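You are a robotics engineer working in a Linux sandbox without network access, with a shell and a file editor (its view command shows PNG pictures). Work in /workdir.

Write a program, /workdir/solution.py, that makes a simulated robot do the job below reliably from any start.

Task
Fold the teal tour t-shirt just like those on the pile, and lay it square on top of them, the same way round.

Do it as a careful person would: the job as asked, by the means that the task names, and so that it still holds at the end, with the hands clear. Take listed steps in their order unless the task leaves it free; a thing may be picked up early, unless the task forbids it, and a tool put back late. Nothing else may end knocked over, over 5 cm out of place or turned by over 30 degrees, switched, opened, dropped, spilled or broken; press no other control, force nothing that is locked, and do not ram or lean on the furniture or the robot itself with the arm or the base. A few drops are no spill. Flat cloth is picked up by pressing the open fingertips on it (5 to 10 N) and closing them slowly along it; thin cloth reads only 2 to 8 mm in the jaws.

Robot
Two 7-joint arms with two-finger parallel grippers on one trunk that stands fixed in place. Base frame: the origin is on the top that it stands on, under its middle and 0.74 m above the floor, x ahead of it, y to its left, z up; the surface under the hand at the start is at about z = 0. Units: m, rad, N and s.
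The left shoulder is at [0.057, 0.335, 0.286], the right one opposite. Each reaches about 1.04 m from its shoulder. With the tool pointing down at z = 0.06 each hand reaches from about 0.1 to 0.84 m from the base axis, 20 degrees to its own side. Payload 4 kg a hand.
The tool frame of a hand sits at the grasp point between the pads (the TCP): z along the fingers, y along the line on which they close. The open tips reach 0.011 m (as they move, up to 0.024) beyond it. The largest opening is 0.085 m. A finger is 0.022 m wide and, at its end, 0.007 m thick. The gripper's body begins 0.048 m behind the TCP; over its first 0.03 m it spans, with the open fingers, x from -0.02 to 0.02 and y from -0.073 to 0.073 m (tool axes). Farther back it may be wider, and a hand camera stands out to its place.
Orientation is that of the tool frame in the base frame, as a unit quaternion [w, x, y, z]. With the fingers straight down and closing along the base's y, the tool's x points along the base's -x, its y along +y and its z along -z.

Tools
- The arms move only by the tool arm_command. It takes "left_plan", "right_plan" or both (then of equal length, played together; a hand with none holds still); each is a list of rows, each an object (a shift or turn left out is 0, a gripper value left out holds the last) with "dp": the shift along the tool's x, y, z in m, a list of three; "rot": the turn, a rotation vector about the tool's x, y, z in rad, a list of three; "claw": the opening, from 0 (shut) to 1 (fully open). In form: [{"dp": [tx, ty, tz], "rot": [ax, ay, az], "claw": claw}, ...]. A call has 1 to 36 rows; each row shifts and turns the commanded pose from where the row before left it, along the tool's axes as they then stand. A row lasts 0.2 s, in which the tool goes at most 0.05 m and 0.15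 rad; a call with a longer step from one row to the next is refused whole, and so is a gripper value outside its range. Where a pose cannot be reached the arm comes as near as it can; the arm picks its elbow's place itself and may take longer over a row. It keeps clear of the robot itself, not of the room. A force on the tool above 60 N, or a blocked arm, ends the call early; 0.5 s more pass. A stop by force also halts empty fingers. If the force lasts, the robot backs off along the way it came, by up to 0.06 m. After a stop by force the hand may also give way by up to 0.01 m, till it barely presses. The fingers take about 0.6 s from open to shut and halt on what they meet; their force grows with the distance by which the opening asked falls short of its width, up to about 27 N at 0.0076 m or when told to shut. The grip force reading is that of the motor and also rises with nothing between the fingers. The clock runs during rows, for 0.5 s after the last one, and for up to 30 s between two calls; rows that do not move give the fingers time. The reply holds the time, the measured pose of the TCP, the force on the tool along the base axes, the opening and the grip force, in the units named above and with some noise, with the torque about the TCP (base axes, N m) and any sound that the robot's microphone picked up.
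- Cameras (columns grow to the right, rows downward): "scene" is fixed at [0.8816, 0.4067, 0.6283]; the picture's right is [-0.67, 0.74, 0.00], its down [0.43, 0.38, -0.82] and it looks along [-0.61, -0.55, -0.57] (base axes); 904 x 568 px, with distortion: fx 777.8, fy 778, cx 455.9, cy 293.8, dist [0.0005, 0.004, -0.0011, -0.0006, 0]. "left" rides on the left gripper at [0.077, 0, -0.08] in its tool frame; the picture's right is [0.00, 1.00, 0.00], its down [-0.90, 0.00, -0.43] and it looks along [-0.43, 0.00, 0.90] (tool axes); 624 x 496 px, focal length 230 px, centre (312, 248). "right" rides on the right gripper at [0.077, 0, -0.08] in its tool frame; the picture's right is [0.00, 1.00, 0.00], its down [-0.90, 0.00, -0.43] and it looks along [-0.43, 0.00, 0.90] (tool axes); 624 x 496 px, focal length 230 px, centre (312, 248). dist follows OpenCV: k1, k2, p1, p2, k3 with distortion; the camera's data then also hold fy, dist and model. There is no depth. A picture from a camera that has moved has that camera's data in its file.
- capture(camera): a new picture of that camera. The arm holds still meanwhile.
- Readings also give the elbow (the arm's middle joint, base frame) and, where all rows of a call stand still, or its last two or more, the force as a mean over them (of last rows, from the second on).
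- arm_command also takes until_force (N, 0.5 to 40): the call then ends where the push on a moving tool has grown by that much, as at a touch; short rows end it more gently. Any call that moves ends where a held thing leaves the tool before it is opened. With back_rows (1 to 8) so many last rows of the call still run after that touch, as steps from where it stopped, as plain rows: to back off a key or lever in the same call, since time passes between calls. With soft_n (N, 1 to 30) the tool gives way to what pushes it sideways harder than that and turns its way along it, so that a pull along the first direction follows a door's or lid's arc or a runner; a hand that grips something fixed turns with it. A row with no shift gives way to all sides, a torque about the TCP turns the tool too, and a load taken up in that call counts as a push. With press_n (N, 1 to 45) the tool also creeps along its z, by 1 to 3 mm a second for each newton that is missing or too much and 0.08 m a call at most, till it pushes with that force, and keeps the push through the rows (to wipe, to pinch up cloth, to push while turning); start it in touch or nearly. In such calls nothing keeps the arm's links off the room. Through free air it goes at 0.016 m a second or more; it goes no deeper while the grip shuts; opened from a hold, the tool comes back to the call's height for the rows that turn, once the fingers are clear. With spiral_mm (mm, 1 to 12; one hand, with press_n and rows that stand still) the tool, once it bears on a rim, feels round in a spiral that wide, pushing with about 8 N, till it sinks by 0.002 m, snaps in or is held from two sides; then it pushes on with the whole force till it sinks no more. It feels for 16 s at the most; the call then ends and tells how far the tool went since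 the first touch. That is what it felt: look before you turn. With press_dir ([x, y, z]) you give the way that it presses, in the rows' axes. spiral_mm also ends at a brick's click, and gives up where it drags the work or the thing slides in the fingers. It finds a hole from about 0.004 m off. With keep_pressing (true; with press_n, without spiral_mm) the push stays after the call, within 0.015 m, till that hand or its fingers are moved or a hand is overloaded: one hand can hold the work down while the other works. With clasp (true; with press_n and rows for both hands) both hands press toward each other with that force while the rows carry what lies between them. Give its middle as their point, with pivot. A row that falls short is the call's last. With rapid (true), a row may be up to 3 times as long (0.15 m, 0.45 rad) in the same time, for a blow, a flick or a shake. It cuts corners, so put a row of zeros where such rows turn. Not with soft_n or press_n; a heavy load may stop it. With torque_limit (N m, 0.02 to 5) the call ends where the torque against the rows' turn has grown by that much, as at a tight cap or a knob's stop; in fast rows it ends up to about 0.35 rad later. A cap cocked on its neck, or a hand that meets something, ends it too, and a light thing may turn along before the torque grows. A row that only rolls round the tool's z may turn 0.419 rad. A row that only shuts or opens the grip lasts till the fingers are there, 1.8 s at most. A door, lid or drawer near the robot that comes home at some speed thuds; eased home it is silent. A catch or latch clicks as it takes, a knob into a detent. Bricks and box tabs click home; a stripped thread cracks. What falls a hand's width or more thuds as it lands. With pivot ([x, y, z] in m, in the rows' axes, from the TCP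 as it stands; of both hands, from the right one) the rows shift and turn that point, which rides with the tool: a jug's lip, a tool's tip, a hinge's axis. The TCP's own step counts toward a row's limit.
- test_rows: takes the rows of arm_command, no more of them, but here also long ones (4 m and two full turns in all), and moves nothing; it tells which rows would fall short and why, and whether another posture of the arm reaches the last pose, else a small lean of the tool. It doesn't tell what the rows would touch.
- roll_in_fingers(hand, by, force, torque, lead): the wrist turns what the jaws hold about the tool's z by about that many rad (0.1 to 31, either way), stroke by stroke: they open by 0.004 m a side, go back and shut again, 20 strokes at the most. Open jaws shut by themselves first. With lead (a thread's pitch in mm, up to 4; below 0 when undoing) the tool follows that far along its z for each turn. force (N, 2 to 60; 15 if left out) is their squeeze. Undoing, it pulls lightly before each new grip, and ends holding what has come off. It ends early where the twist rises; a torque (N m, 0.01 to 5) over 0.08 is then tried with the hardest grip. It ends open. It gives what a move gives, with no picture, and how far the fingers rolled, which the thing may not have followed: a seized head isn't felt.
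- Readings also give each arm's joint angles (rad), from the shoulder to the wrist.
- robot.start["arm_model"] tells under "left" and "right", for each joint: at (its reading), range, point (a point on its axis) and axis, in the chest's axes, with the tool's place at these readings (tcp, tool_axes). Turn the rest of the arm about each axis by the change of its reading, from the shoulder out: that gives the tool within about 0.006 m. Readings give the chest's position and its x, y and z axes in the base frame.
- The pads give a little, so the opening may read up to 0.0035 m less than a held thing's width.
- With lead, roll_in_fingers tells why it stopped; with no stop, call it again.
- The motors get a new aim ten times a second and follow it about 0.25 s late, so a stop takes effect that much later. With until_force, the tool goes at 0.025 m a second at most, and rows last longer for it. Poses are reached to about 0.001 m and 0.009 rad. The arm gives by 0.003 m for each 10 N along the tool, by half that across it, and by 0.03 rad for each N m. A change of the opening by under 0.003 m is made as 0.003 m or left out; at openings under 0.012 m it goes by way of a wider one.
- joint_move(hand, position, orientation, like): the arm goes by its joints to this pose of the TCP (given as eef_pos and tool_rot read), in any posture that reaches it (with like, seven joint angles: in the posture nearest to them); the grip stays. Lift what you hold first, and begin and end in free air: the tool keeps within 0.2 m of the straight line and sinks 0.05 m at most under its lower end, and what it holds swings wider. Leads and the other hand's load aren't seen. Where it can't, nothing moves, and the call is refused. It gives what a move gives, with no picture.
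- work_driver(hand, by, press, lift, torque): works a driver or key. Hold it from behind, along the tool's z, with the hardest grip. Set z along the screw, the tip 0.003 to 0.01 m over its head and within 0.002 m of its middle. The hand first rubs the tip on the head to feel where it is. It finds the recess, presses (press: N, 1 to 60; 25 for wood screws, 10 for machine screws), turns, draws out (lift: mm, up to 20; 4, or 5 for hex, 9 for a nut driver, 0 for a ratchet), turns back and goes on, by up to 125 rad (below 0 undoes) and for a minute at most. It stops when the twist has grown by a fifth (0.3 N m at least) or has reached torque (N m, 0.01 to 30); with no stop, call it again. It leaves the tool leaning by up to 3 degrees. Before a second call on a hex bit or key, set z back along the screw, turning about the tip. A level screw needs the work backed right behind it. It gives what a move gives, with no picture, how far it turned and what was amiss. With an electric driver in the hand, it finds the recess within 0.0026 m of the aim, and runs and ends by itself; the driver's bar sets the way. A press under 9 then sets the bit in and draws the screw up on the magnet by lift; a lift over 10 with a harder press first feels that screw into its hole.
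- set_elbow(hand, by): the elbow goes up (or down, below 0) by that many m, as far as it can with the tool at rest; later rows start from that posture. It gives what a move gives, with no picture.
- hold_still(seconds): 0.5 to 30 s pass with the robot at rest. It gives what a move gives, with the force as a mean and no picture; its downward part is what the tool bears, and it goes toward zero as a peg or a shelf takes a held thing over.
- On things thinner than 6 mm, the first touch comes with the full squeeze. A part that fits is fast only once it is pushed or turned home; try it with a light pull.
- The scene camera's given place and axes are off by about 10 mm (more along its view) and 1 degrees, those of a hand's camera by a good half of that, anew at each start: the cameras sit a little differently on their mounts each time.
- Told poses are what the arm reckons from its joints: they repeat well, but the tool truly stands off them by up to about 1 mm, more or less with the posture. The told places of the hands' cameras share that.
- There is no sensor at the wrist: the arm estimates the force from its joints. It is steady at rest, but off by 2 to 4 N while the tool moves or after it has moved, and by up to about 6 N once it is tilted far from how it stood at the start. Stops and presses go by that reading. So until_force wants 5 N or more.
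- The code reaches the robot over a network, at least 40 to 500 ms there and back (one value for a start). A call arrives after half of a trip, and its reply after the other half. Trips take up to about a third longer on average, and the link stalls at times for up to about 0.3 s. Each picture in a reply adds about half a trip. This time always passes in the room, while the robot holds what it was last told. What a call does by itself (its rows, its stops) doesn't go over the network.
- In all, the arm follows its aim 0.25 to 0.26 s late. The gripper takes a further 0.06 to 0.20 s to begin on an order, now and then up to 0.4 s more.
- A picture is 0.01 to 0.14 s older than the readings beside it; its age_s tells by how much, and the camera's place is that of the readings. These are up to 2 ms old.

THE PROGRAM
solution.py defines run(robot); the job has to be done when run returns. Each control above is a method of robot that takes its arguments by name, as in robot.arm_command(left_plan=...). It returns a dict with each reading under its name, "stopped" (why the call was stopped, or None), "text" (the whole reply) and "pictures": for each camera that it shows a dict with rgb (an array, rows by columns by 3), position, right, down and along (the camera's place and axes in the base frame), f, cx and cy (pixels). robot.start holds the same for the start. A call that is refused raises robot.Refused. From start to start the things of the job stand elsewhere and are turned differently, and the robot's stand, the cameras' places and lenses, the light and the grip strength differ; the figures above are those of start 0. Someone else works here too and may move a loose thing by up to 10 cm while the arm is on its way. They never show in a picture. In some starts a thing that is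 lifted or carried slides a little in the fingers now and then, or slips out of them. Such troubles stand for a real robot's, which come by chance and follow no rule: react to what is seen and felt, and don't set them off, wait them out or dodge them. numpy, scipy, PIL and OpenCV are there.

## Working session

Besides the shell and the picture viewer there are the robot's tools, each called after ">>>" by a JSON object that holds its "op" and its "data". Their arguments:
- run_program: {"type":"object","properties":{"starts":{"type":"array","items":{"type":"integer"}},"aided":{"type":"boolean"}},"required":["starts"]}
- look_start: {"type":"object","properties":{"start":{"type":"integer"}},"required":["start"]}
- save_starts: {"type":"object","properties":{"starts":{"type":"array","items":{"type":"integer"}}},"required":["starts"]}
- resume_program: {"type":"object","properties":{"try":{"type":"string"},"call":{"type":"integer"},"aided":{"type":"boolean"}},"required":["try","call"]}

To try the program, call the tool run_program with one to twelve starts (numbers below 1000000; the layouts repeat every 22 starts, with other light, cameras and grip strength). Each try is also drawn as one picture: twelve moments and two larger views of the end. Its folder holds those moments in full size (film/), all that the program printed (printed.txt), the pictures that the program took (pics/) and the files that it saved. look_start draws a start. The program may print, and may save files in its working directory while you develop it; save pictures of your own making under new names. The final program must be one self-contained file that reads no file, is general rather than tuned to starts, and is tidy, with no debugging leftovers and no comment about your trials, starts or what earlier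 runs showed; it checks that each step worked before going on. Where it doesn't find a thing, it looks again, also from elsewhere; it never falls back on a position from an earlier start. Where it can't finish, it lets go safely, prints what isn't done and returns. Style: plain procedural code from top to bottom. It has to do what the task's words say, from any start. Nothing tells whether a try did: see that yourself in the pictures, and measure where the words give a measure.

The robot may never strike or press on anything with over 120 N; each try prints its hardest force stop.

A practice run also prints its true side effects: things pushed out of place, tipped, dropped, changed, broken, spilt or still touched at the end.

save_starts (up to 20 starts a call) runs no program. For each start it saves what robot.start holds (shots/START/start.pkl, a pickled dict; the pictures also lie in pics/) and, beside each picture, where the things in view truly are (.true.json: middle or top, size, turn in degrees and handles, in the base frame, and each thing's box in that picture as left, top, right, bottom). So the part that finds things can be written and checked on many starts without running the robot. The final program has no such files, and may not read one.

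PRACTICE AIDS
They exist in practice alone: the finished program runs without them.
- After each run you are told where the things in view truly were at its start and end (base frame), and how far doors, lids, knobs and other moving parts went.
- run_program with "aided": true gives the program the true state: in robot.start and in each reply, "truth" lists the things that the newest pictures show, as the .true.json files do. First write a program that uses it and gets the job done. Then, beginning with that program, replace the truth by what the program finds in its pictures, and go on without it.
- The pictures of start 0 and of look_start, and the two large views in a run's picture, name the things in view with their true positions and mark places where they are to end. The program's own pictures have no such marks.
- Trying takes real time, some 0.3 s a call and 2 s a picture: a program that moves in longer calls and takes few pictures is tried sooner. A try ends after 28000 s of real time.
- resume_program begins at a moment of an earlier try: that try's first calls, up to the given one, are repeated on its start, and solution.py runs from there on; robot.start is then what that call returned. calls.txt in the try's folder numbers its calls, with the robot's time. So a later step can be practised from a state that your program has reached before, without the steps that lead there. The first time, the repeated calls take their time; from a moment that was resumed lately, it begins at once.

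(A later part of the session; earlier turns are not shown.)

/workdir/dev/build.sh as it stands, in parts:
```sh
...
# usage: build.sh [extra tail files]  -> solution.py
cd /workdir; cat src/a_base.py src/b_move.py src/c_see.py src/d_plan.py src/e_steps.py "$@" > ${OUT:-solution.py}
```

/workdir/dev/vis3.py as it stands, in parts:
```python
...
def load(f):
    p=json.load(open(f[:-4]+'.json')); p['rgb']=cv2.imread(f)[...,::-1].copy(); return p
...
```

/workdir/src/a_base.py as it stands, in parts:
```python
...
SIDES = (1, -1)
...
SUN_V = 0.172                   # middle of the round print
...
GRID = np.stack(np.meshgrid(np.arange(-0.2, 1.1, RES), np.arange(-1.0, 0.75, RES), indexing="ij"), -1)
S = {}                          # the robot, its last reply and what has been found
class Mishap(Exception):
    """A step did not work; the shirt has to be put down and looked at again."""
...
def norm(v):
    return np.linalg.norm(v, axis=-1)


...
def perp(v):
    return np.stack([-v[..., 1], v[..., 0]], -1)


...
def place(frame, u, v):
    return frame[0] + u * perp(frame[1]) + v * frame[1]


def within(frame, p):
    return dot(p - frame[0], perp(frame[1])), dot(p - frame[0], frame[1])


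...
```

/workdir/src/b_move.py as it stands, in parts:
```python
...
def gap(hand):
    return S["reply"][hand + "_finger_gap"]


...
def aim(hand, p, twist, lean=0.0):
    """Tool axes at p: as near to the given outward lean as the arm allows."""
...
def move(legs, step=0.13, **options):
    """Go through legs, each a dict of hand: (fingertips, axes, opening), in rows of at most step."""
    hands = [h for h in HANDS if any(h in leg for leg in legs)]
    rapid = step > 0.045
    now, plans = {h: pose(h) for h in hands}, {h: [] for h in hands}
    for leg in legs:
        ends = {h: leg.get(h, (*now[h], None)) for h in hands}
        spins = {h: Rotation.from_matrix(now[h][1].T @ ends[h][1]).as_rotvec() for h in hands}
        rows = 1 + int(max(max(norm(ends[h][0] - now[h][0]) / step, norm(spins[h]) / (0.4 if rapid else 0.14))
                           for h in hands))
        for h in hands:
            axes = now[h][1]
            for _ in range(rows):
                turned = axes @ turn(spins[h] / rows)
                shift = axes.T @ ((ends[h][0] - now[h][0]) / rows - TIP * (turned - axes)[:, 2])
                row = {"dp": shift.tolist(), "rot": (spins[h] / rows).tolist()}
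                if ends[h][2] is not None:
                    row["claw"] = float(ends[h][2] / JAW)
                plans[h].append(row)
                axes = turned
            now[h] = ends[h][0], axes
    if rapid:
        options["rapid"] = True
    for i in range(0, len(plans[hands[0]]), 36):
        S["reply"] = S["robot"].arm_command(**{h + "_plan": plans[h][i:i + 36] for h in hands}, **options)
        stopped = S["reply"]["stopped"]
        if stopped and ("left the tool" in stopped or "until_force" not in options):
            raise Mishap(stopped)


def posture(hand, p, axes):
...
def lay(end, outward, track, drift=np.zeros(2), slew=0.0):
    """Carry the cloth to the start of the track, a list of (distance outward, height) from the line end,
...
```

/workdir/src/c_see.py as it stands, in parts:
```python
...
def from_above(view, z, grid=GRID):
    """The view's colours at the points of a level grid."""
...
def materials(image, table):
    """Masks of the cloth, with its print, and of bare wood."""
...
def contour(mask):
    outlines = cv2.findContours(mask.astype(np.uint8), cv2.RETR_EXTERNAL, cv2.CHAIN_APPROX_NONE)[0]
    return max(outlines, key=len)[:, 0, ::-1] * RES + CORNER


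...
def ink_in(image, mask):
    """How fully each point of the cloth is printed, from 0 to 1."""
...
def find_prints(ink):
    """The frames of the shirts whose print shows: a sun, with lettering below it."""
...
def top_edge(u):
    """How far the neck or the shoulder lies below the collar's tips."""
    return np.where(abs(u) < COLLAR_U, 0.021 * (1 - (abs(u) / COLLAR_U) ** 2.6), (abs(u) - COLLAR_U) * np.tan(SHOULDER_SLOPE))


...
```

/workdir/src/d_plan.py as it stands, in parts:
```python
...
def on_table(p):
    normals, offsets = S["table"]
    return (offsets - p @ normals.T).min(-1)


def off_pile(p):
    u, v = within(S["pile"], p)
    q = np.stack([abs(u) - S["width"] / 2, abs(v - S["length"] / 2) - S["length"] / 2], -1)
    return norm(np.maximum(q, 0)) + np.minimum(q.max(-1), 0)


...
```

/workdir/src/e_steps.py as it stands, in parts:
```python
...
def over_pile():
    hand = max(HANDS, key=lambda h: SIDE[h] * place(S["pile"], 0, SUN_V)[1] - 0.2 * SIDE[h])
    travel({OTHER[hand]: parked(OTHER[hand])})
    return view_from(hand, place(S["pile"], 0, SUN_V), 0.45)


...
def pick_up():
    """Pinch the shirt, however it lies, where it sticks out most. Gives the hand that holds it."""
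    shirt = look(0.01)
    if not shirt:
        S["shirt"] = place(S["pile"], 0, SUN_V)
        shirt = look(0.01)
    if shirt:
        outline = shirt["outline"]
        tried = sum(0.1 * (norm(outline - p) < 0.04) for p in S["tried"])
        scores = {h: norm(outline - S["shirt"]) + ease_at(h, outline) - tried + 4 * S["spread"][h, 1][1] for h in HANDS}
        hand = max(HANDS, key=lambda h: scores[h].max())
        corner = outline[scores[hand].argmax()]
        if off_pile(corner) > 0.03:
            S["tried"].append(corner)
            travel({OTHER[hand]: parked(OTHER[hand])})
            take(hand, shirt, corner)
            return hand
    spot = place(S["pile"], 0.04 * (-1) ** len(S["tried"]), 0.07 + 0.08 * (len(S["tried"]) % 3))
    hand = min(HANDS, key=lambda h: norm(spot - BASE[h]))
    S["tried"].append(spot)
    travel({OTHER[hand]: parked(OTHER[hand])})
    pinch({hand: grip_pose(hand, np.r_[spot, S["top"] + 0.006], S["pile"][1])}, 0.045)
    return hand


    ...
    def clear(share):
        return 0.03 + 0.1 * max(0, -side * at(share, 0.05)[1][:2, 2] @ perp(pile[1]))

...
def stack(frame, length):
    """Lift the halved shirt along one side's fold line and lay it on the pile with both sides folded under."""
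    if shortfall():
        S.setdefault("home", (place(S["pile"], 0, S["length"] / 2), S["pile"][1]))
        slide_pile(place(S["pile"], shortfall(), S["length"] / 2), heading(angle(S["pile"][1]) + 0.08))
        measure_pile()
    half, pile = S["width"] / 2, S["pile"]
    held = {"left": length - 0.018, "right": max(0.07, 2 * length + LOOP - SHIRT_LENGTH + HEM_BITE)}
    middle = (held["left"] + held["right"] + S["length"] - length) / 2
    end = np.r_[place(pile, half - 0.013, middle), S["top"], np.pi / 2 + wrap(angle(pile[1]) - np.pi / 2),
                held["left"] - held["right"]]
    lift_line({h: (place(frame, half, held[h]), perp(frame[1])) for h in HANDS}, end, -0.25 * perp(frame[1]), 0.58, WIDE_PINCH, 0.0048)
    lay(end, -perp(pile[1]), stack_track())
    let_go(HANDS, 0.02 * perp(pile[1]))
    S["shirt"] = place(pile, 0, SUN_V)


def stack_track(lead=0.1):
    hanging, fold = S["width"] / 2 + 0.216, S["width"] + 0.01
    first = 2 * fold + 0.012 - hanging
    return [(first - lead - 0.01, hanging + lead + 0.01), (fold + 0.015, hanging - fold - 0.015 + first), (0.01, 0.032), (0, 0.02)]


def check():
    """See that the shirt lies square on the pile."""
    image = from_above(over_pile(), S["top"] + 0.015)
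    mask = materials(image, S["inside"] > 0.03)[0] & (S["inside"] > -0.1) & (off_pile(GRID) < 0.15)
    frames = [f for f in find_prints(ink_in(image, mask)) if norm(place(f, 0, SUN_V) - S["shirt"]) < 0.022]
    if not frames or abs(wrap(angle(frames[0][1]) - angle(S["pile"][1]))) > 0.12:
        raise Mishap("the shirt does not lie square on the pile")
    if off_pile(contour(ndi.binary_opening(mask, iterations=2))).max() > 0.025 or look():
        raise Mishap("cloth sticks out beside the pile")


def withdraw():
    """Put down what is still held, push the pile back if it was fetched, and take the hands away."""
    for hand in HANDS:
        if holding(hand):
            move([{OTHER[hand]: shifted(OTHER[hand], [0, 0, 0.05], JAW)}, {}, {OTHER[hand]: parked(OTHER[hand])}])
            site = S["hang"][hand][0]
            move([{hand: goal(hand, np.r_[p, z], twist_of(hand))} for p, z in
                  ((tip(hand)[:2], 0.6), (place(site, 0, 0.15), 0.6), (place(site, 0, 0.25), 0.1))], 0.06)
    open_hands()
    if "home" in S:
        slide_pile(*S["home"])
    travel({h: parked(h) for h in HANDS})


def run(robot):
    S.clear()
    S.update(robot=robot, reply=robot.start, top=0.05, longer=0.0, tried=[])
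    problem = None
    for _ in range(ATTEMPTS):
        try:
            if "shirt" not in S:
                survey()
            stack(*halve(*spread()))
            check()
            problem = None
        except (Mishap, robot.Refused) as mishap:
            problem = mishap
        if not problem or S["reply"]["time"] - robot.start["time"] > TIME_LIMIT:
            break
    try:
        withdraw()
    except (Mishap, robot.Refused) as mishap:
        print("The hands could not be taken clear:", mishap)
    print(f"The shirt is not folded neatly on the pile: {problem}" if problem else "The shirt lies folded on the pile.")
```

View /workdir/pics/z0.png

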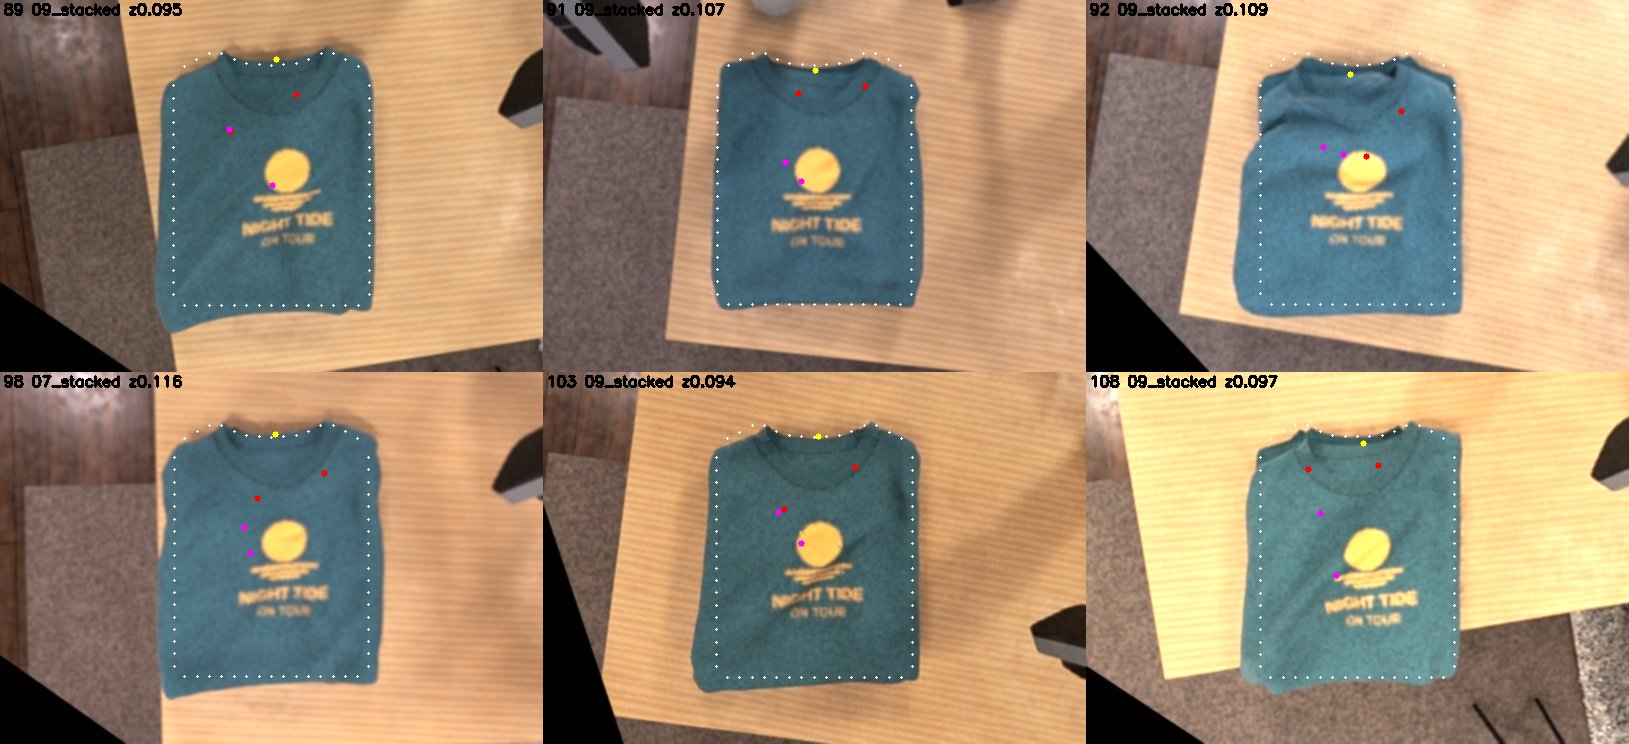

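```bash
cd /workdir && grep -h HALVED runs/018_*/log.txt | sed -E 's/top \[[^]]*\] //' | cut -c1-230; cat > dev/chk.py <<'EOF'
import sys,glob,pickle,re,os
exec(''.join(open('/workdir/src/%s.py'%n).read() for n in('a_base','b_move','c_see','d_plan','e_steps')))
for d in sorted(glob.glob(sys.argv[1]),key=lambda d:int(d.split('start')[-1])):
    for f in sorted(glob.glob(d+'/look*stacked.pkl')):
        L=pickle.load(open(f,'rb')); S.clear(); S.update(L['S']); S['inside']=on_table(GRID); P=S['pile']
        C=np.array(sorted((within(P,np.array(p[:2]))+(p[2],) for p in L['T']['corners']),key=lambda p:(p[1]>0.2,p[0]))) if L['T'] else 0
        print(d[5:],np.round([S['width'],S['length'],S['top']],3),np.round(C,3).tolist(), 'cam',np.round(within(P,np.array(L['data'][0][1]['position'][:2])),2),round(L['data'][0][1]['position'][2],2))
        for dz in (0.022,):
            im=from_above(L['data'][0],S['top']+dz); m=materials(im,S['inside']>0.03)[0]&(S['inside']>-0.15)&(off_pile(GRID)<0.15)
            u,v=within(P,contour(ndi.binary_opening(m,iterations=2)))
            vs=np.linspace(0.06,S['length']-0.02,7); us=np.linspace(-0.12,0.12,7)
            print('   far ',np.round([u[abs(v-a)<0.005].min() for a in vs],3),'near',np.round([u[abs(v-a)<0.005].max() for a in vs],3))
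            print('   foot',np.round([v[abs(u-a)<0.005].max() for a in us],3),'top',np.round([v[abs(u-a)<0.005].min()-top_edge(a) for a in us],3))
EOF
python3 dev/chk.py 'runs/01[89]_*'
```

```text
  HALVED L 0.359 corners [[-0.215, 0.07], [0.259, 0.091], [-0.201, 0.345], [0.241, 0.343]] hem [[-0.17, 0.084], [0.192, 0.066]] sleeves [[-0.206, 0.119], [0.242, 0.171]] neck [[0.003, 0.013]] top 0.037 open 0.46
  HALVED L 0.346 corners [[-0.19, 0.056], [0.268, 0.046], [-0.242, 0.301], [0.269, 0.334]] hem [[-0.19, 0.056], [0.245, 0.058]] sleeves [[-0.212, 0.196], [0.233, 0.213]] neck [[0.004, 0.015]] top 0.041 open 0.46
  HALVED L 0.354 corners [[-0.252, 0.052], [0.213, 0.062], [-0.232, 0.347], [0.235, 0.351]] hem [[-0.252, 0.052], [0.204, 0.069]] sleeves [[-0.247, 0.201], [0.203, 0.211]] neck [[-0.002, 0.01]] top 0.034 open 0.49
  HALVED L 0.352 corners [[-0.234, 0.062], [0.234, 0.053], [-0.223, 0.349], [0.262, 0.34]] hem [[-0.234, 0.062], [0.233, 0.053]] sleeves [[-0.192, 0.172], [0.236, 0.167]] neck [[0.005, 0.006]] top 0.036 open 0.49
  HALVED L 0.340 corners [[-0.227, 0.033], [0.237, 0.051], [-0.255, 0.316], [0.286, 0.268]] hem [[-0.188, 0.042], [0.215, 0.043]] sleeves [[-0.233, 0.158], [0.262, 0.225]] neck [[-0.003, 0.017]] top 0.054 open 0.47
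  HALVED L 0.367 corners [[-0.243, 0.086], [0.208, 0.083], [-0.235, 0.363], [0.236, 0.352]] hem [[-0.211, 0.089], [0.195, 0.083]] sleeves [[-0.273, 0.214], [0.257, 0.232]] neck [[-0.001, 0.015]] top 0.045 open 0.48
  HALVED L 0.349 corners [[-0.214, 0.023], [0.226, 0.062], [-0.237, 0.335], [0.214, 0.342]] hem [[-0.188, 0.026], [0.226, 0.062]] sleeves [[-0.227, 0.194], [0.22, 0.23]] neck [[-0.004, 0.012]] top 0.043 open 0.45
  HALVED L 0.358 corners [[-0.231, 0.048], [0.213, 0.07], [-0.228, 0.355], [0.228, 0.341]] hem [[-0.219, 0.051], [0.207, 0.08]] sleeves [[-0.24, 0.224], [0.282, 0.207]] neck [[-0.005, 0.016]] top 0.046 open 0.47
018_start89 [0.274 0.358 0.05 ] [[-0.149, 0.047, 0.061], [0.126, 0.014, 0.056], [-0.144, 0.383, 0.061], [0.137, 0.356, 0.077]] cam [0.03 0.12] 0.57
   far  [-0.147 -0.152 -0.151 -0.154 -0.155 -0.16  -0.162] near [0.139 0.14  0.14  0.141 0.142 0.141 0.138]
   foot [0.388 0.372 0.366 0.363 0.36  0.364 0.36 ] top [ 0.014  0.014 -0.002 -0.004 -0.005 -0.002 -0.01 ]
018_start91 [0.271 0.357 0.055] [[-0.129, 0.022, 0.069], [0.134, 0.039, 0.082], [-0.127, 0.349, 0.09], [0.134, 0.351, 0.089]] cam [0.   0.18] 0.57
   far  [-0.131 -0.133 -0.136 -0.138 -0.141 -0.141 -0.137] near [0.143 0.138 0.144 0.147 0.149 0.147 0.14 ]
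   foot [0.36  0.356 0.351 0.352 0.352 0.351 0.356] top [-0.001  0.011  0.006  0.007  0.007  0.014  0.011]
018_start92 [0.272 0.357 0.058] [[-0.131, 0.063, 0.064], [0.124, 0.049, 0.063], [-0.169, 0.349, 0.058], [0.139, 0.365, 0.077]] cam [0.04 0.13] 0.57
   far  [-0.136 -0.134 -0.153 -0.16  -0.162 -0.168 -0.166] near [0.133 0.143 0.144 0.144 0.143 0.143 0.143]
   foot [0.368 0.368 0.366 0.364 0.364 0.365 0.365] top [0.015 0.018 0.003 0.004 0.002 0.015 0.015]
018_start98 [0.272 0.357 0.053] [[-0.137, 0.037, 0.066], [0.143, 0.025, 0.073], [-0.139, 0.366, 0.065], [0.14, 0.352, 0.095]] cam [0.03 0.12] 0.57
   far  [-0.147 -0.148 -0.147 -0.158 -0.159 -0.158 -0.157] near [0.148 0.146 0.15  0.153 0.152 0.15  0.146]
   foot [0.379 0.371 0.365 0.362 0.359 0.36  0.361] top [ 0.01   0.014 -0.003 -0.    -0.005 -0.    -0.009]
019_start103 [0.275 0.358 0.055] [[-0.153, 0.039, 0.06], [0.136, 0.026, 0.073], [-0.126, 0.377, 0.086], [0.139, 0.356, 0.083]] cam [0.05 0.15] 0.57
   far  [-0.147 -0.145 -0.144 -0.142 -0.143 -0.144 -0.142] near [0.138 0.14  0.142 0.142 0.144 0.147 0.145]
   foot [0.386 0.38  0.371 0.366 0.363 0.362 0.361] top [ 0.011  0.015  0.004  0.005  0.003  0.005 -0.002]
018_start103 [0.275 0.358 0.055] [[-0.14, 0.036, 0.063], [0.138, 0.035, 0.082], [-0.168, 0.36, 0.062], [0.138, 0.357, 0.076]] cam [0.05 0.15] 0.57
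   far  [-0.142 -0.145 -0.147 -0.152 -0.156 -0.164 -0.167] near [0.143 0.142 0.142 0.143 0.143 0.144 0.143]
   foot [0.371 0.369 0.367 0.364 0.36  0.36  0.36 ] top [ 0.012  0.017  0.004  0.005  0.004  0.005 -0.001]
018_start108 [0.272 0.358 0.054] [[-0.122, 0.045, 0.068], [0.141, 0.016, 0.071], [-0.156, 0.371, 0.054], [0.128, 0.352, 0.08]] cam [0.03 0.12] 0.57
   far  [-0.138 -0.151 -0.15  -0.15  -0.155 -0.159 -0.156] near [0.14  0.14  0.14  0.14  0.139 0.14  0.136]
   foot [0.376 0.37  0.362 0.359 0.359 0.365 0.355] top [ 0.015  0.015  0.002  0.003 -0.001  0.005 -0.008]
```

```bash
cd /workdir && grep -h 'RESULT sun' runs/018_*/log.txt; ls runs/018_start91/film runs/018_start98/film runs/018_start91/pics | head -70; cat runs/018_start91/printed.txt | tail -20
```

```text
  RESULT sun [0.006, 0.171] turn 1.8
  RESULT sun [0.014, 0.18] turn 6.8
  RESULT sun [0.022, 0.169] turn 3.2
  RESULT sun [0.004, 0.169] turn -0.2
  RESULT sun [0.005, 0.17] turn -3.5
  RESULT sun [0.018, 0.168] turn 1.4
runs/018_start91/film:
00_0s.png
01_25s.png
02_50s.png
03_73s.png
04_95s.png
05_119s.png
06_136s.png
07_162s.png
08_196s.png
09_237s.png
10_288s.png
11_322s.png

runs/018_start91/pics:
000_left.json
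000_left.png
000_right.json
000_right.png
000_scene.json
000_scene.png
004_left.json
004_left.png
005_right.json
005_right.png
010_left.json
010_left.png
011_right.json
011_right.png
015_left.json
015_left.png
016_right.json
016_right.png
020_left.json
020_left.png
021_right.json
021_right.png
024_left.json
024_left.png
025_right.json
025_right.png
029_right.json
029_right.png
033_left.json
033_left.png
034_right.json
034_right.png
045_left.json
045_left.png
057_right.json
057_right.png
073_left.json
073_left.png
074_right.json
074_right.png
085_left.json
085_left.png
101_left.json
101_left.png
102_right.json
102_right.png
118_right.json
118_right.png
121_left.json
121_left.png
122_right.json
122_right.png
135_right.json
135_right.png
139_right.json
The shirt lies folded on the pile.
```

View /workdir/runs/018_start91/film.png

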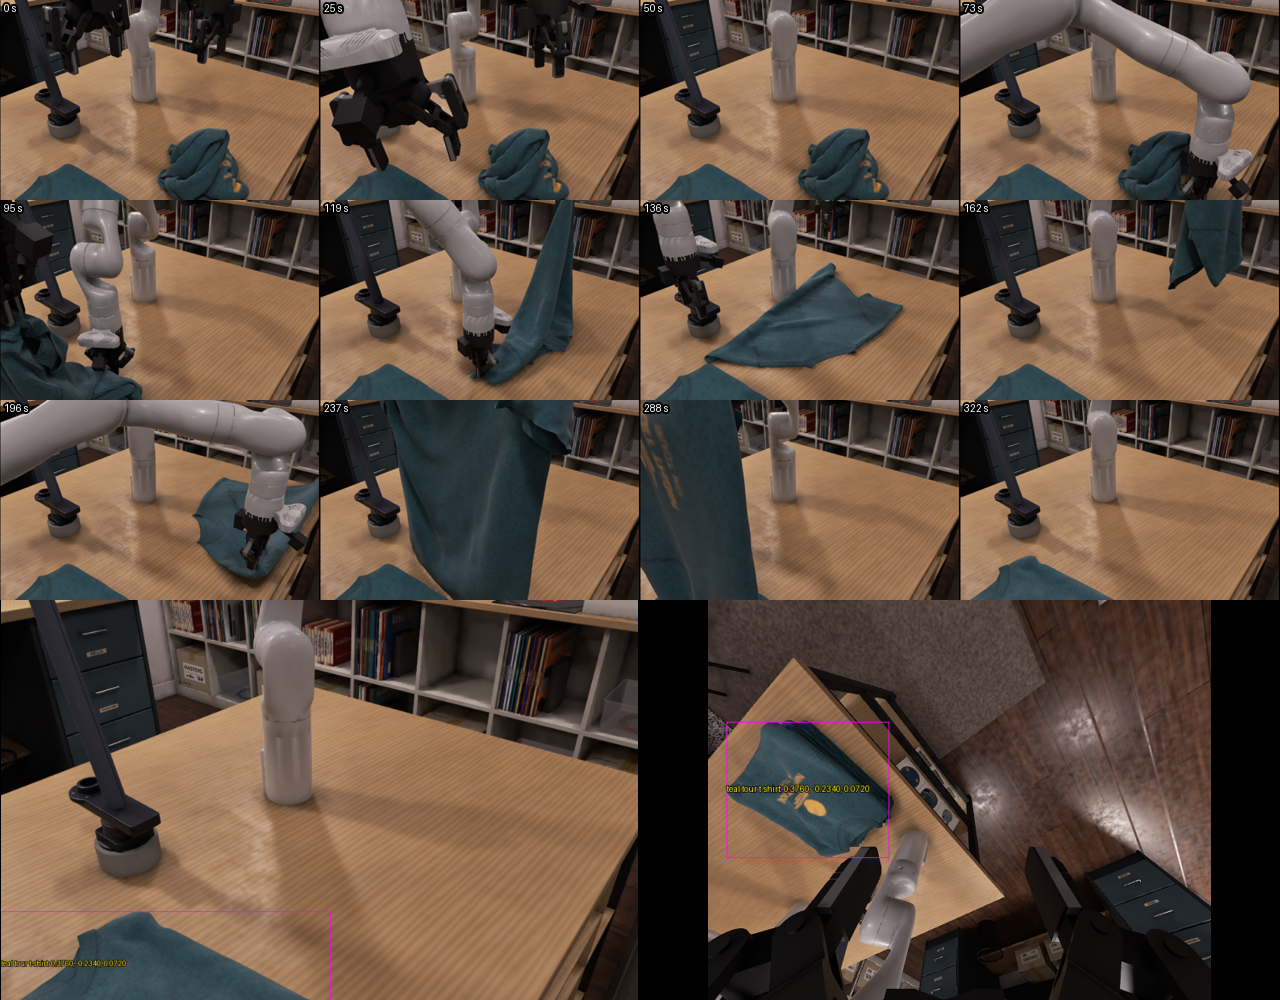

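```bash
cd /workdir && mkdir -p old/r019 && cp src/*.py old/r019/ && python3 - <<'EOF'
import re
def sub(f,a,b):
    s=open(f).read(); assert s.count(a)==1,(f,a,s.count(a)); open(f,'w').write(s.replace(a,b))
sub('src/b_move.py','''        stopped = S["reply"]["stopped"]
        if stopped and ("left the tool" in stopped or "until_force" not in options):
''','''        stopped = S["reply"]["stopped"]
        if stopped and "left the tool" in stopped and empty:    # open fingers came off what they had touched
            return move([leg for leg in legs if leg][-1:], step)
        if stopped and ("left the tool" in stopped or "until_force" not in options):
''')
sub('src/b_move.py','''    rapid = step > 0.045
''','''    rapid, empty = step > 0.045, all(gap(h) > 0.07 for h in hands)
''')
sub('src/e_steps.py','''    end = np.r_[place(pile, half - 0.013, middle)''','''    end = np.r_[place(pile, half - 0.016, middle)''')
sub('src/e_steps.py','''    lay(end, -perp(pile[1]), stack_track())
''','''    lean = -aim("left", np.r_[place(pile, -half, length), S["top"] + 0.2], 0)[:2, 2] @ perp(pile[1])
    share = np.clip((lean - 0.5) / 0.4, 0, 1)       # cloth hangs off a leaning tool beyond its tips
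    lay(end, -perp(pile[1]), stack_track(), share * (0.085 * perp(pile[1]) - 0.06 * pile[1]), 0.15 * share)
''')
s=open('src/e_steps.py').read()
a,b=s.index('def check():'),s.index('def withdraw():')
s=s[:a]+'''def check():
    """See that the shirt lies square on the pile. With each fold that is redone, a little more may pass."""
    S["stacked"] += 1
    image, pile, slack = from_above(over_pile(), S["top"] + 0.022), S["pile"], 0.002 * min(S["stacked"] - 1, 3)
    mask = materials(image, S["inside"] > 0.03)[0] & (S["inside"] > -0.15) & (off_pile(GRID) < 0.15)
    if not any(norm(place(f, 0, SUN_V) - place(pile, 0, SUN_V)) < 0.02 + slack and f[1] @ pile[1] > np.cos(0.13)
               for f in find_prints(ink_in(image, mask))):
        raise Mishap("the shirt does not lie square on the pile")
    u, v = within(pile, contour(ndi.binary_opening(mask, iterations=2)))
    rows, columns = np.linspace(0.06, S["length"] - 0.02, 15), np.linspace(-0.12, 0.12, 15)
    beyond = np.array([[np.max(side * u[abs(v - at) < 0.009], initial=0) - S["width"] / 2 for at in rows] for side in SIDES]
                      + [[np.max(v[abs(u - at) < 0.005], initial=0) - S["length"] for at in columns],
                         [np.max((top_edge(u) - v)[abs(u - at) < 0.005], initial=-1) for at in columns]])
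    edges = np.median(beyond, 1)
    oversize = edges.reshape(2, 2).sum(1) - 0.005
    if max(abs(edges).max(), abs(oversize).max()) > 0.018 + slack:
        raise Mishap("the shirt does not match the pile in size and edges")
    if beyond.max() > 0.024 + slack or (beyond.max(1) - edges).max() > 0.017 + slack / 2:
        raise Mishap("cloth sticks out of the folded shirt")


'''+s[b:]
s=s.replace('longer=0.0, tried=[])','longer=0.0, stacked=0, tried=[])')
a="        if off_pile(corner) > 0.03:\n"
assert a in s
s=s.replace(a,'''        if off_pile(corner) > 0.03 and off_pile(outline).max() > 0.09:\n''')
open('src/e_steps.py','w').write(s)
EOF
cat dev/mock6.py; cat dev/mock7.py; cat dev/plan_t.py
```

```text
import sys,os,pickle; sys.path[:0]=['/workdir/dev']
import kin
exec(''.join(open('/workdir/src/%s.py'%n).read() for n in('a_base','b_move','c_see','d_plan','e_steps')))
W=pickle.load(open('/workdir/dev/world.pkl','rb')); st={}
HALF=[(0,0.021),(0.04,0.017),(0.062,0.009),(0.077,0),(0.206,0.066),(0.361,0.189),(0.268,0.305),(0.23,0.286),(0.233,0.665)]; FULL=HALF+[(-u,v) for u,v in HALF[::-1]]
def poly(P):
    m=np.zeros(GRID.shape[:2],np.uint8); cv2.fillPoly(m,[np.int32(((np.array(P)-CORNER)/RES)[:,::-1].round())],1); return m>0
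def find_shirt(views,z):
    k=st['state']; ink=np.zeros(GRID.shape[:2])
    if k=='gone': return None
    if k=='heap': c=np.array(w['heap']['centre'][:2]); m=(norm(GRID-c)<0.1)|poly([w['heap']['neck'][:2],c+[0,0.06],w['heap']['own_corners'][0][:2],c-[0,0.06]])
    if k=='hang': f=S['hang'][st['hand']][0]; v=st['v']; m=poly([place(f,0.04,v),place(f,0.08,v+0.25),place(f,-0.08,v+0.25)]+([place(f,-0.08,v)] if st['n']%2==0 else []))
    if k=='diag':
        m=poly([place(st['F'],*p) for p in FULL])&((GRID-st['end'])@st['out']>-0.02)
        if st['face']>0: ink[norm(GRID-place(st['F'],0,SUN_V))<0.03]=1
    if k=='half': m=poly([place(st['F'],*p) for p in FULL])&(within(st['F'],GRID)[1]<0.351)
    hid=off_pile(GRID)<0.015; m&=~hid&(S['inside']>-0.01)
    return dict(mask=m,points=GRID[m],outline=contour(m),hidden=hid,inks=[ink])
def capture(h): return h,None
calibrate=lambda v:None; find_table=lambda v:(w['N'],w['d']); pile_height=lambda a,v:0.055; from_above=lambda *a:None; materials=lambda *a:(None,GRID[...,0]>9); print_frame=lambda s:st['F']
def find_pile(v,near=None):
    if near: return near,0.274,0.351
    d=heading(np.radians(w['pile']['yaw']-90)); return (np.array(w['pile']['centre'][:2])-0.175*d,d),0.274,0.351
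def check(): over_pile()
oh,ol,ov=hang,lay_between,lay
def hang(h,low): st.update(state='hang',hand=h,n=st['n']+1,v=0.1 if st['n']==0 else 0.0); return oh(h,low)
def lay_between(h,u):
    f=ol(h,u); n=f[1]; x=u*perp(n); o=f[0]-0.365*x; st['lays']=st.get('lays',0)+1; print('   lay',h,u)
    a,b=o+0.058*x+0.19*n,o+0.36*x+0.44*n; l=unit(b-a); d=perp(l)*np.sign(perp(l)@-n); st.update(state='diag',F=((a+b)/2-0.066*d,d),end=f[0],out=n,face=CHIR if st['lays']==1 else 1); return f
def lay(end,out,track,*a):
    ov(end,out,track,*a); st.update(state='half',F=(end[:2]-HOLD_V*out,out))
    want={h:end[:2]+SIDE[h]*end[4]/2*heading(end[3]) for h in HANDS}
    short=max(norm(goal(h,np.r_[want[h]+s*out,end[2]+z],0)[0][:2]-want[h]-s*out) for h in HANDS for s,z in track)
    if short>0.01: print('   clipped by %.3f'%short,sys._getframe(1).f_code.co_name)
def halved_frame(s): return st['F'],0.35
def halve(spots,side,old=halve): print('   halve side',side,'t %.0f'%m.t); return old(spots,side)
class M(kin.Mock):
    def arm_command(s,**k):
        s.flag=False; r=super().arm_command(**k)
        if s.flag:
            f=sys._getframe(2); names=[]
            while f and f.f_code.co_name!='run': names.append(f.f_code.co_name); f=f.f_back
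            print('        in','<'.join(names[:4]),[np.round(r[h+'_eef_pos'],2).tolist() for h in HANDS],[r[h+'_joint angles'] for h in HANDS] if V else '')
        return r
SLEEVE=os.environ.get('SLEEVE'); CHIR=int(os.environ.get('CHIR',1)); V=os.environ.get('V'); ATTEMPTS=1
for i in (list(map(int,sys.argv[1:])) or range(22)):
    w=W[i]; m=M(i); m.start['time']=0; st.clear(); st.update(state='heap',n=0); print('=====',i); run(m); print('   t %.0f'%m.t)
# runs the dev tail + an experiment file on the kinematic mock, to catch errors:  mock7.py x16 layout
import sys,os
x,lay_no=sys.argv[1],int(sys.argv[2]); src=open('/workdir/dev/mock6.py').read(); exec(src[:src.index('for i in (list(map')])
os.makedirs('/tmp/m',exist_ok=True); os.chdir('/tmp/m'); open('log.txt','w').close()
img=np.ones(GRID.shape[:2]+(3,),np.float32)*100; from_above=lambda *a:img; materials=lambda *a:(off_pile(GRID)<0,GRID[...,0]>9); find_prints=lambda ink:[S['pile']]
exec(open('/workdir/dev/tail.py').read()); exec(open('/workdir/dev/%s.py'%x).read())
w=W[lay_no]; m=M(lay_no); m.start['time']=0; st.update(state='heap',n=0); D['T']=dict(w['heap'],lies_open=0.1); run(m)
print(''.join(l for l in open('log.txt') if not l.startswith('     Q') and not l[0].isdigit() and 'SAVE' not in l)[-3500:])
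import pickle,time,sys
exec(open('src/a_base.py').read()+open('src/d_plan.py').read())
W=pickle.load(open('dev/world.pkl','rb')); r=0.005
px=lambda P:np.int32(np.stack([(0.72-np.array(P)[...,1])/r,(1.0-np.array(P)[...,0])/r],-1))
def world(w):
    a=np.radians(w['pile']['yaw']-90); d=heading(a); S.update(table=(w['N'],w['d']),pile=(np.array(w['pile']['centre'][:2])-0.175*d,d),width=0.274,length=0.351)
def base(i):
    gx,gy=np.meshgrid(1.0-np.arange(240)*r,0.72-np.arange(310)*r,indexing='ij'); P=np.stack([gx,gy],-1); im=np.zeros((240,310,3),np.uint8); im[on_table(P)>0]=(90,150,190); im[off_pile(P)<0]=(90,80,30); im[off_robot(P)<0]=255
    cv2.putText(im,'%d'%i,(3,16),0,0.6,(0,255,255),1); return im
if __name__=='__main__':
  T=[];T2=[]
  for i,w in W.items():
    world(w); t=time.time(); im=base(i); im2=base(i); out=[]
    S['halve']={}
    for s,col in((1,(0,160,0)),(-1,(255,0,255))):
        f,m=S['halve'][s]=halve_site(s); cv2.polylines(im,[px([place(f,u,v) for u,v in((0,0.02),(0.077,0),(0.23,0.08),(0.23,0.35),(-0.23,0.35),(-0.23,0.08),(-0.077,0))])],True,col,1); out.append('half %+d %.3f %d'%(s,m,np.degrees(angle(f[1]))))
    for h,cols in(('left',((0,0,255),(0,255,255))),('right',((255,0,0),(255,255,0)))):
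        f,m=hang_site(h); cv2.arrowedLine(im,tuple(map(int,px(f[0]))),tuple(map(int,px(place(f,0,0.44)))),cols[0],1,tipLength=0.05); out.append('hang %s %.3f'%(h[0],m))
        for u,col in zip((1,-1),cols):
            f,m=spread_site(h,u); Q=[place(f,u*(x-0.365),y) for x,y in((0,0),(0.03,0.15),(0.08,0.28),(0.14,0.31),(0.2,0.37),(0.35,0.39),(0.54,0.39),(0.54,0.25),(0.48,0.22),(0.73,0))]
            if m>-0.05: cv2.polylines(im2,[px(Q)],True,col,1)
            out.append('%s%+d %.3f'%(h[0],u,m))
    print(i,*out,'t %.1f'%(time.time()-t),sep=' | '); T.append(im); T2.append(im2)
  for t,n in((T,'s'),(T2,'s2')):
    t+=[im*0]*3; cv2.imwrite('pics/%s.png'%n,np.vstack([np.hstack(t[i:i+5]) for i in range(0,25,5)]))
```

```bash
cd /workdir && sed -i 's/0.274,0.351/0.273,0.357/g' dev/mock6.py && sed -i 's/length=0.351/length=0.357/; s/0.175\*d/0.178*d/' dev/plan_t.py && (time python3 dev/mock6.py 2 5 8 11 14) 2>&1 | cut -c1-220 & cd /workdir; python3 dev/plan_t.py; wait
```

```text
===== 2
   clipped by 0.021 lay_between
   lay left 1
   clipped by 0.021 lay_between
   lay left 1
   clipped by 0.021 lay_between
   lay left 1
   clipped by 0.021 lay_between
   lay left 1
The shirt is not folded neatly on the pile: the collar does not come to lie open
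   t 375
===== 5
   !!!!  {'left': array([0.006, 0.02 ]), 'right': array([0.005, 0.017])} gap 0.48 low 0.38 post 0.29
        in let_go<lay_between<lay_between<spread [[0.63, -0.23, 0.18], [0.5, -0.95, 0.18]] 
   lay left 1
   halve side 1 t 162
   !!!!  {'left': array([0., 0.]), 'right': array([0.   , 0.001])} gap 0.14 low 0.62 post 0.09
        in sweep<glide<lay<lay [[0.11, -0.16, 0.65], [0.03, -0.54, 0.65]] 
   !!!!  {'left': array([0., 0.]), 'right': array([0., 0.])} gap 0.14 low 0.34 post 0.10
        in sweep<lay<lay<halve [[0.22, -0.14, 0.04], [0.14, -0.53, 0.04]] 
   clipped by 0.043 halve
   !!!!  {'left': array([0., 0.]), 'right': array([0., 0.])} gap 0.11 low 0.40 post 0.25
        in pinch<lift_line<stack [[0.46, -0.25, 0.09], [0.22, -0.2, 0.09]] 
   !!!!  {'left': array([0., 0.]), 'right': array([0., 0.])} gap 0.11 low 0.33 post 0.25
        in pinch<lift_line<stack [[0.46, -0.25, 0.02], [0.22, -0.2, 0.03]] 
   !!!!  {'left': array([0., 0.]), 'right': array([0.   , 0.001])} gap 0.12 low 0.34 post 0.19
        in sweep<glide<lift_line<stack [[0.4, -0.48, 0.59], [0.2, -0.48, 0.6]] 
   clipped by 0.029 stack
The shirt lies folded on the pile.
   t 271
===== 8
   clipped by 0.021 lay_between
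   lay left 1
   clipped by 0.021 lay_between
   lay left 1
   clipped by 0.021 lay_between
   lay left 1
   clipped by 0.021 lay_between
   lay left 1
The shirt is not folded neatly on the pile: the collar does not come to lie open
   t 371
===== 11
   lay left 1
   halve side 1 t 162
   clipped by 0.094 halve
The shirt lies folded on the pile.
   t 262
===== 14
   lay left 1
   clipped by 0.049 lay_between
   !!!!  {'left': array([0.008, 0.026]), 'right': array([0., 0.])} gap 0.57 low 0.37 post 0.32
        in let_go<lay_between<lay_between<spread [[0.78, -0.12, 0.18], [0.34, -0.71, 0.18]] 
   lay right -1
   halve side 1 t 232
   clipped by 0.068 halve
The shirt lies folded on the pile.
   t 342

real	0m17.550s
user	0m16.802s
sys	0m0.386s
0 | half +1 0.026 74 | half -1 0.037 136 | hang l 0.068 | l+1 0.040 | l-1 0.031 | hang r 0.078 | r+1 0.005 | r-1 0.038 | t 1.7
1 | half +1 0.028 59 | half -1 0.043 136 | hang l 0.070 | l+1 0.042 | l-1 0.031 | hang r 0.078 | r+1 0.005 | r-1 0.038 | t 1.8
2 | half +1 -0.030 32 | half -1 -0.036 130 | hang l 0.001 | l+1 -0.017 | l-1 -0.027 | hang r 0.049 | r+1 -0.033 | r-1 -0.020 | t 1.5
3 | half +1 0.032 80 | half -1 0.027 177 | hang l 0.059 | l+1 0.006 | l-1 0.002 | hang r 0.056 | r+1 0.032 | r-1 0.014 | t 1.7
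4 | half +1 0.043 62 | half -1 0.053 143 | hang l 0.076 | l+1 0.057 | l-1 0.036 | hang r 0.079 | r+1 0.026 | r-1 0.056 | t 1.8
5 | half +1 -0.015 -12 | half -1 -0.005 135 | hang l 0.002 | l+1 -0.005 | l-1 -0.004 | hang r 0.039 | r+1 -0.021 | r-1 -0.004 | t 1.4
6 | half +1 0.051 74 | half -1 0.035 170 | hang l 0.078 | l+1 0.032 | l-1 0.019 | hang r 0.077 | r+1 0.048 | r-1 0.041 | t 1.7
7 | half +1 0.010 74 | half -1 0.022 132 | hang l 0.059 | l+1 0.025 | l-1 0.031 | hang r 0.078 | r+1 -0.015 | r-1 0.025 | t 1.7
8 | half +1 -0.030 32 | half -1 -0.022 160 | hang l 0.021 | l+1 -0.016 | l-1 -0.027 | hang r 0.056 | r+1 -0.036 | r-1 -0.022 | t 1.4
9 | half +1 0.032 77 | half -1 0.027 177 | hang l 0.065 | l+1 0.010 | l-1 0.000 | hang r 0.062 | r+1 0.033 | r-1 0.014 | t 1.6
10 | half +1 0.011 40 | half -1 0.016 134 | hang l 0.059 | l+1 0.025 | l-1 0.014 | hang r 0.073 | r+1 0.001 | r-1 0.016 | t 1.7
11 | half +1 -0.016 90 | half -1 -0.008 -173 | hang l 0.033 | l+1 -0.004 | l-1 -0.011 | hang r 0.023 | r+1 -0.016 | r-1 -0.006 | t 1.5
12 | half +1 0.051 74 | half -1 0.035 170 | hang l 0.074 | l+1 0.031 | l-1 0.015 | hang r 0.072 | r+1 0.048 | r-1 0.028 | t 1.7
13 | half +1 -0.008 22 | half -1 0.008 160 | hang l 0.045 | l+1 0.006 | l-1 -0.002 | hang r 0.073 | r+1 -0.025 | r-1 -0.000 | t 1.5
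14 | half +1 -0.044 0 | half -1 -0.045 -170 | hang l -0.014 | l+1 -0.036 | l-1 -0.039 | hang r 0.035 | r+1 -0.041 | r-1 -0.035 | t 1.3
15 | half +1 -0.034 45 | half -1 -0.002 130 | hang l 0.002 | l+1 -0.019 | l-1 0.008 | hang r 0.039 | r+1 -0.010 | r-1 -0.019 | t 1.3
16 | half +1 0.006 29 | half -1 0.017 135 | hang l 0.056 | l+1 0.020 | l-1 0.014 | hang r 0.075 | r+1 -0.019 | r-1 0.016 | t 1.6
17 | half +1 -0.011 50 | half -1 0.015 146 | hang l 0.035 | l+1 0.003 | l-1 0.024 | hang r 0.069 | r+1 -0.017 | r-1 0.003 | t 1.5
18 | half +1 0.033 44 | half -1 0.045 137 | hang l 0.070 | l+1 0.046 | l-1 0.023 | hang r 0.078 | r+1 0.005 | r-1 0.043 | t 1.8
19 | half +1 0.051 76 | half -1 0.035 170 | hang l 0.073 | l+1 0.032 | l-1 0.013 | hang r 0.071 | r+1 0.048 | r-1 0.026 | t 1.7
20 | half +1 -0.012 -7 | half -1 0.010 147 | hang l 0.035 | l+1 0.003 | l-1 0.024 | hang r 0.069 | r+1 -0.001 | r-1 0.003 | t 1.5
21 | half +1 0.069 70 | half -1 0.056 145 | hang l 0.070 | l+1 0.077 | l-1 0.069 | hang r 0.079 | r+1 0.025 | r-1 0.064 | t 1.8
```

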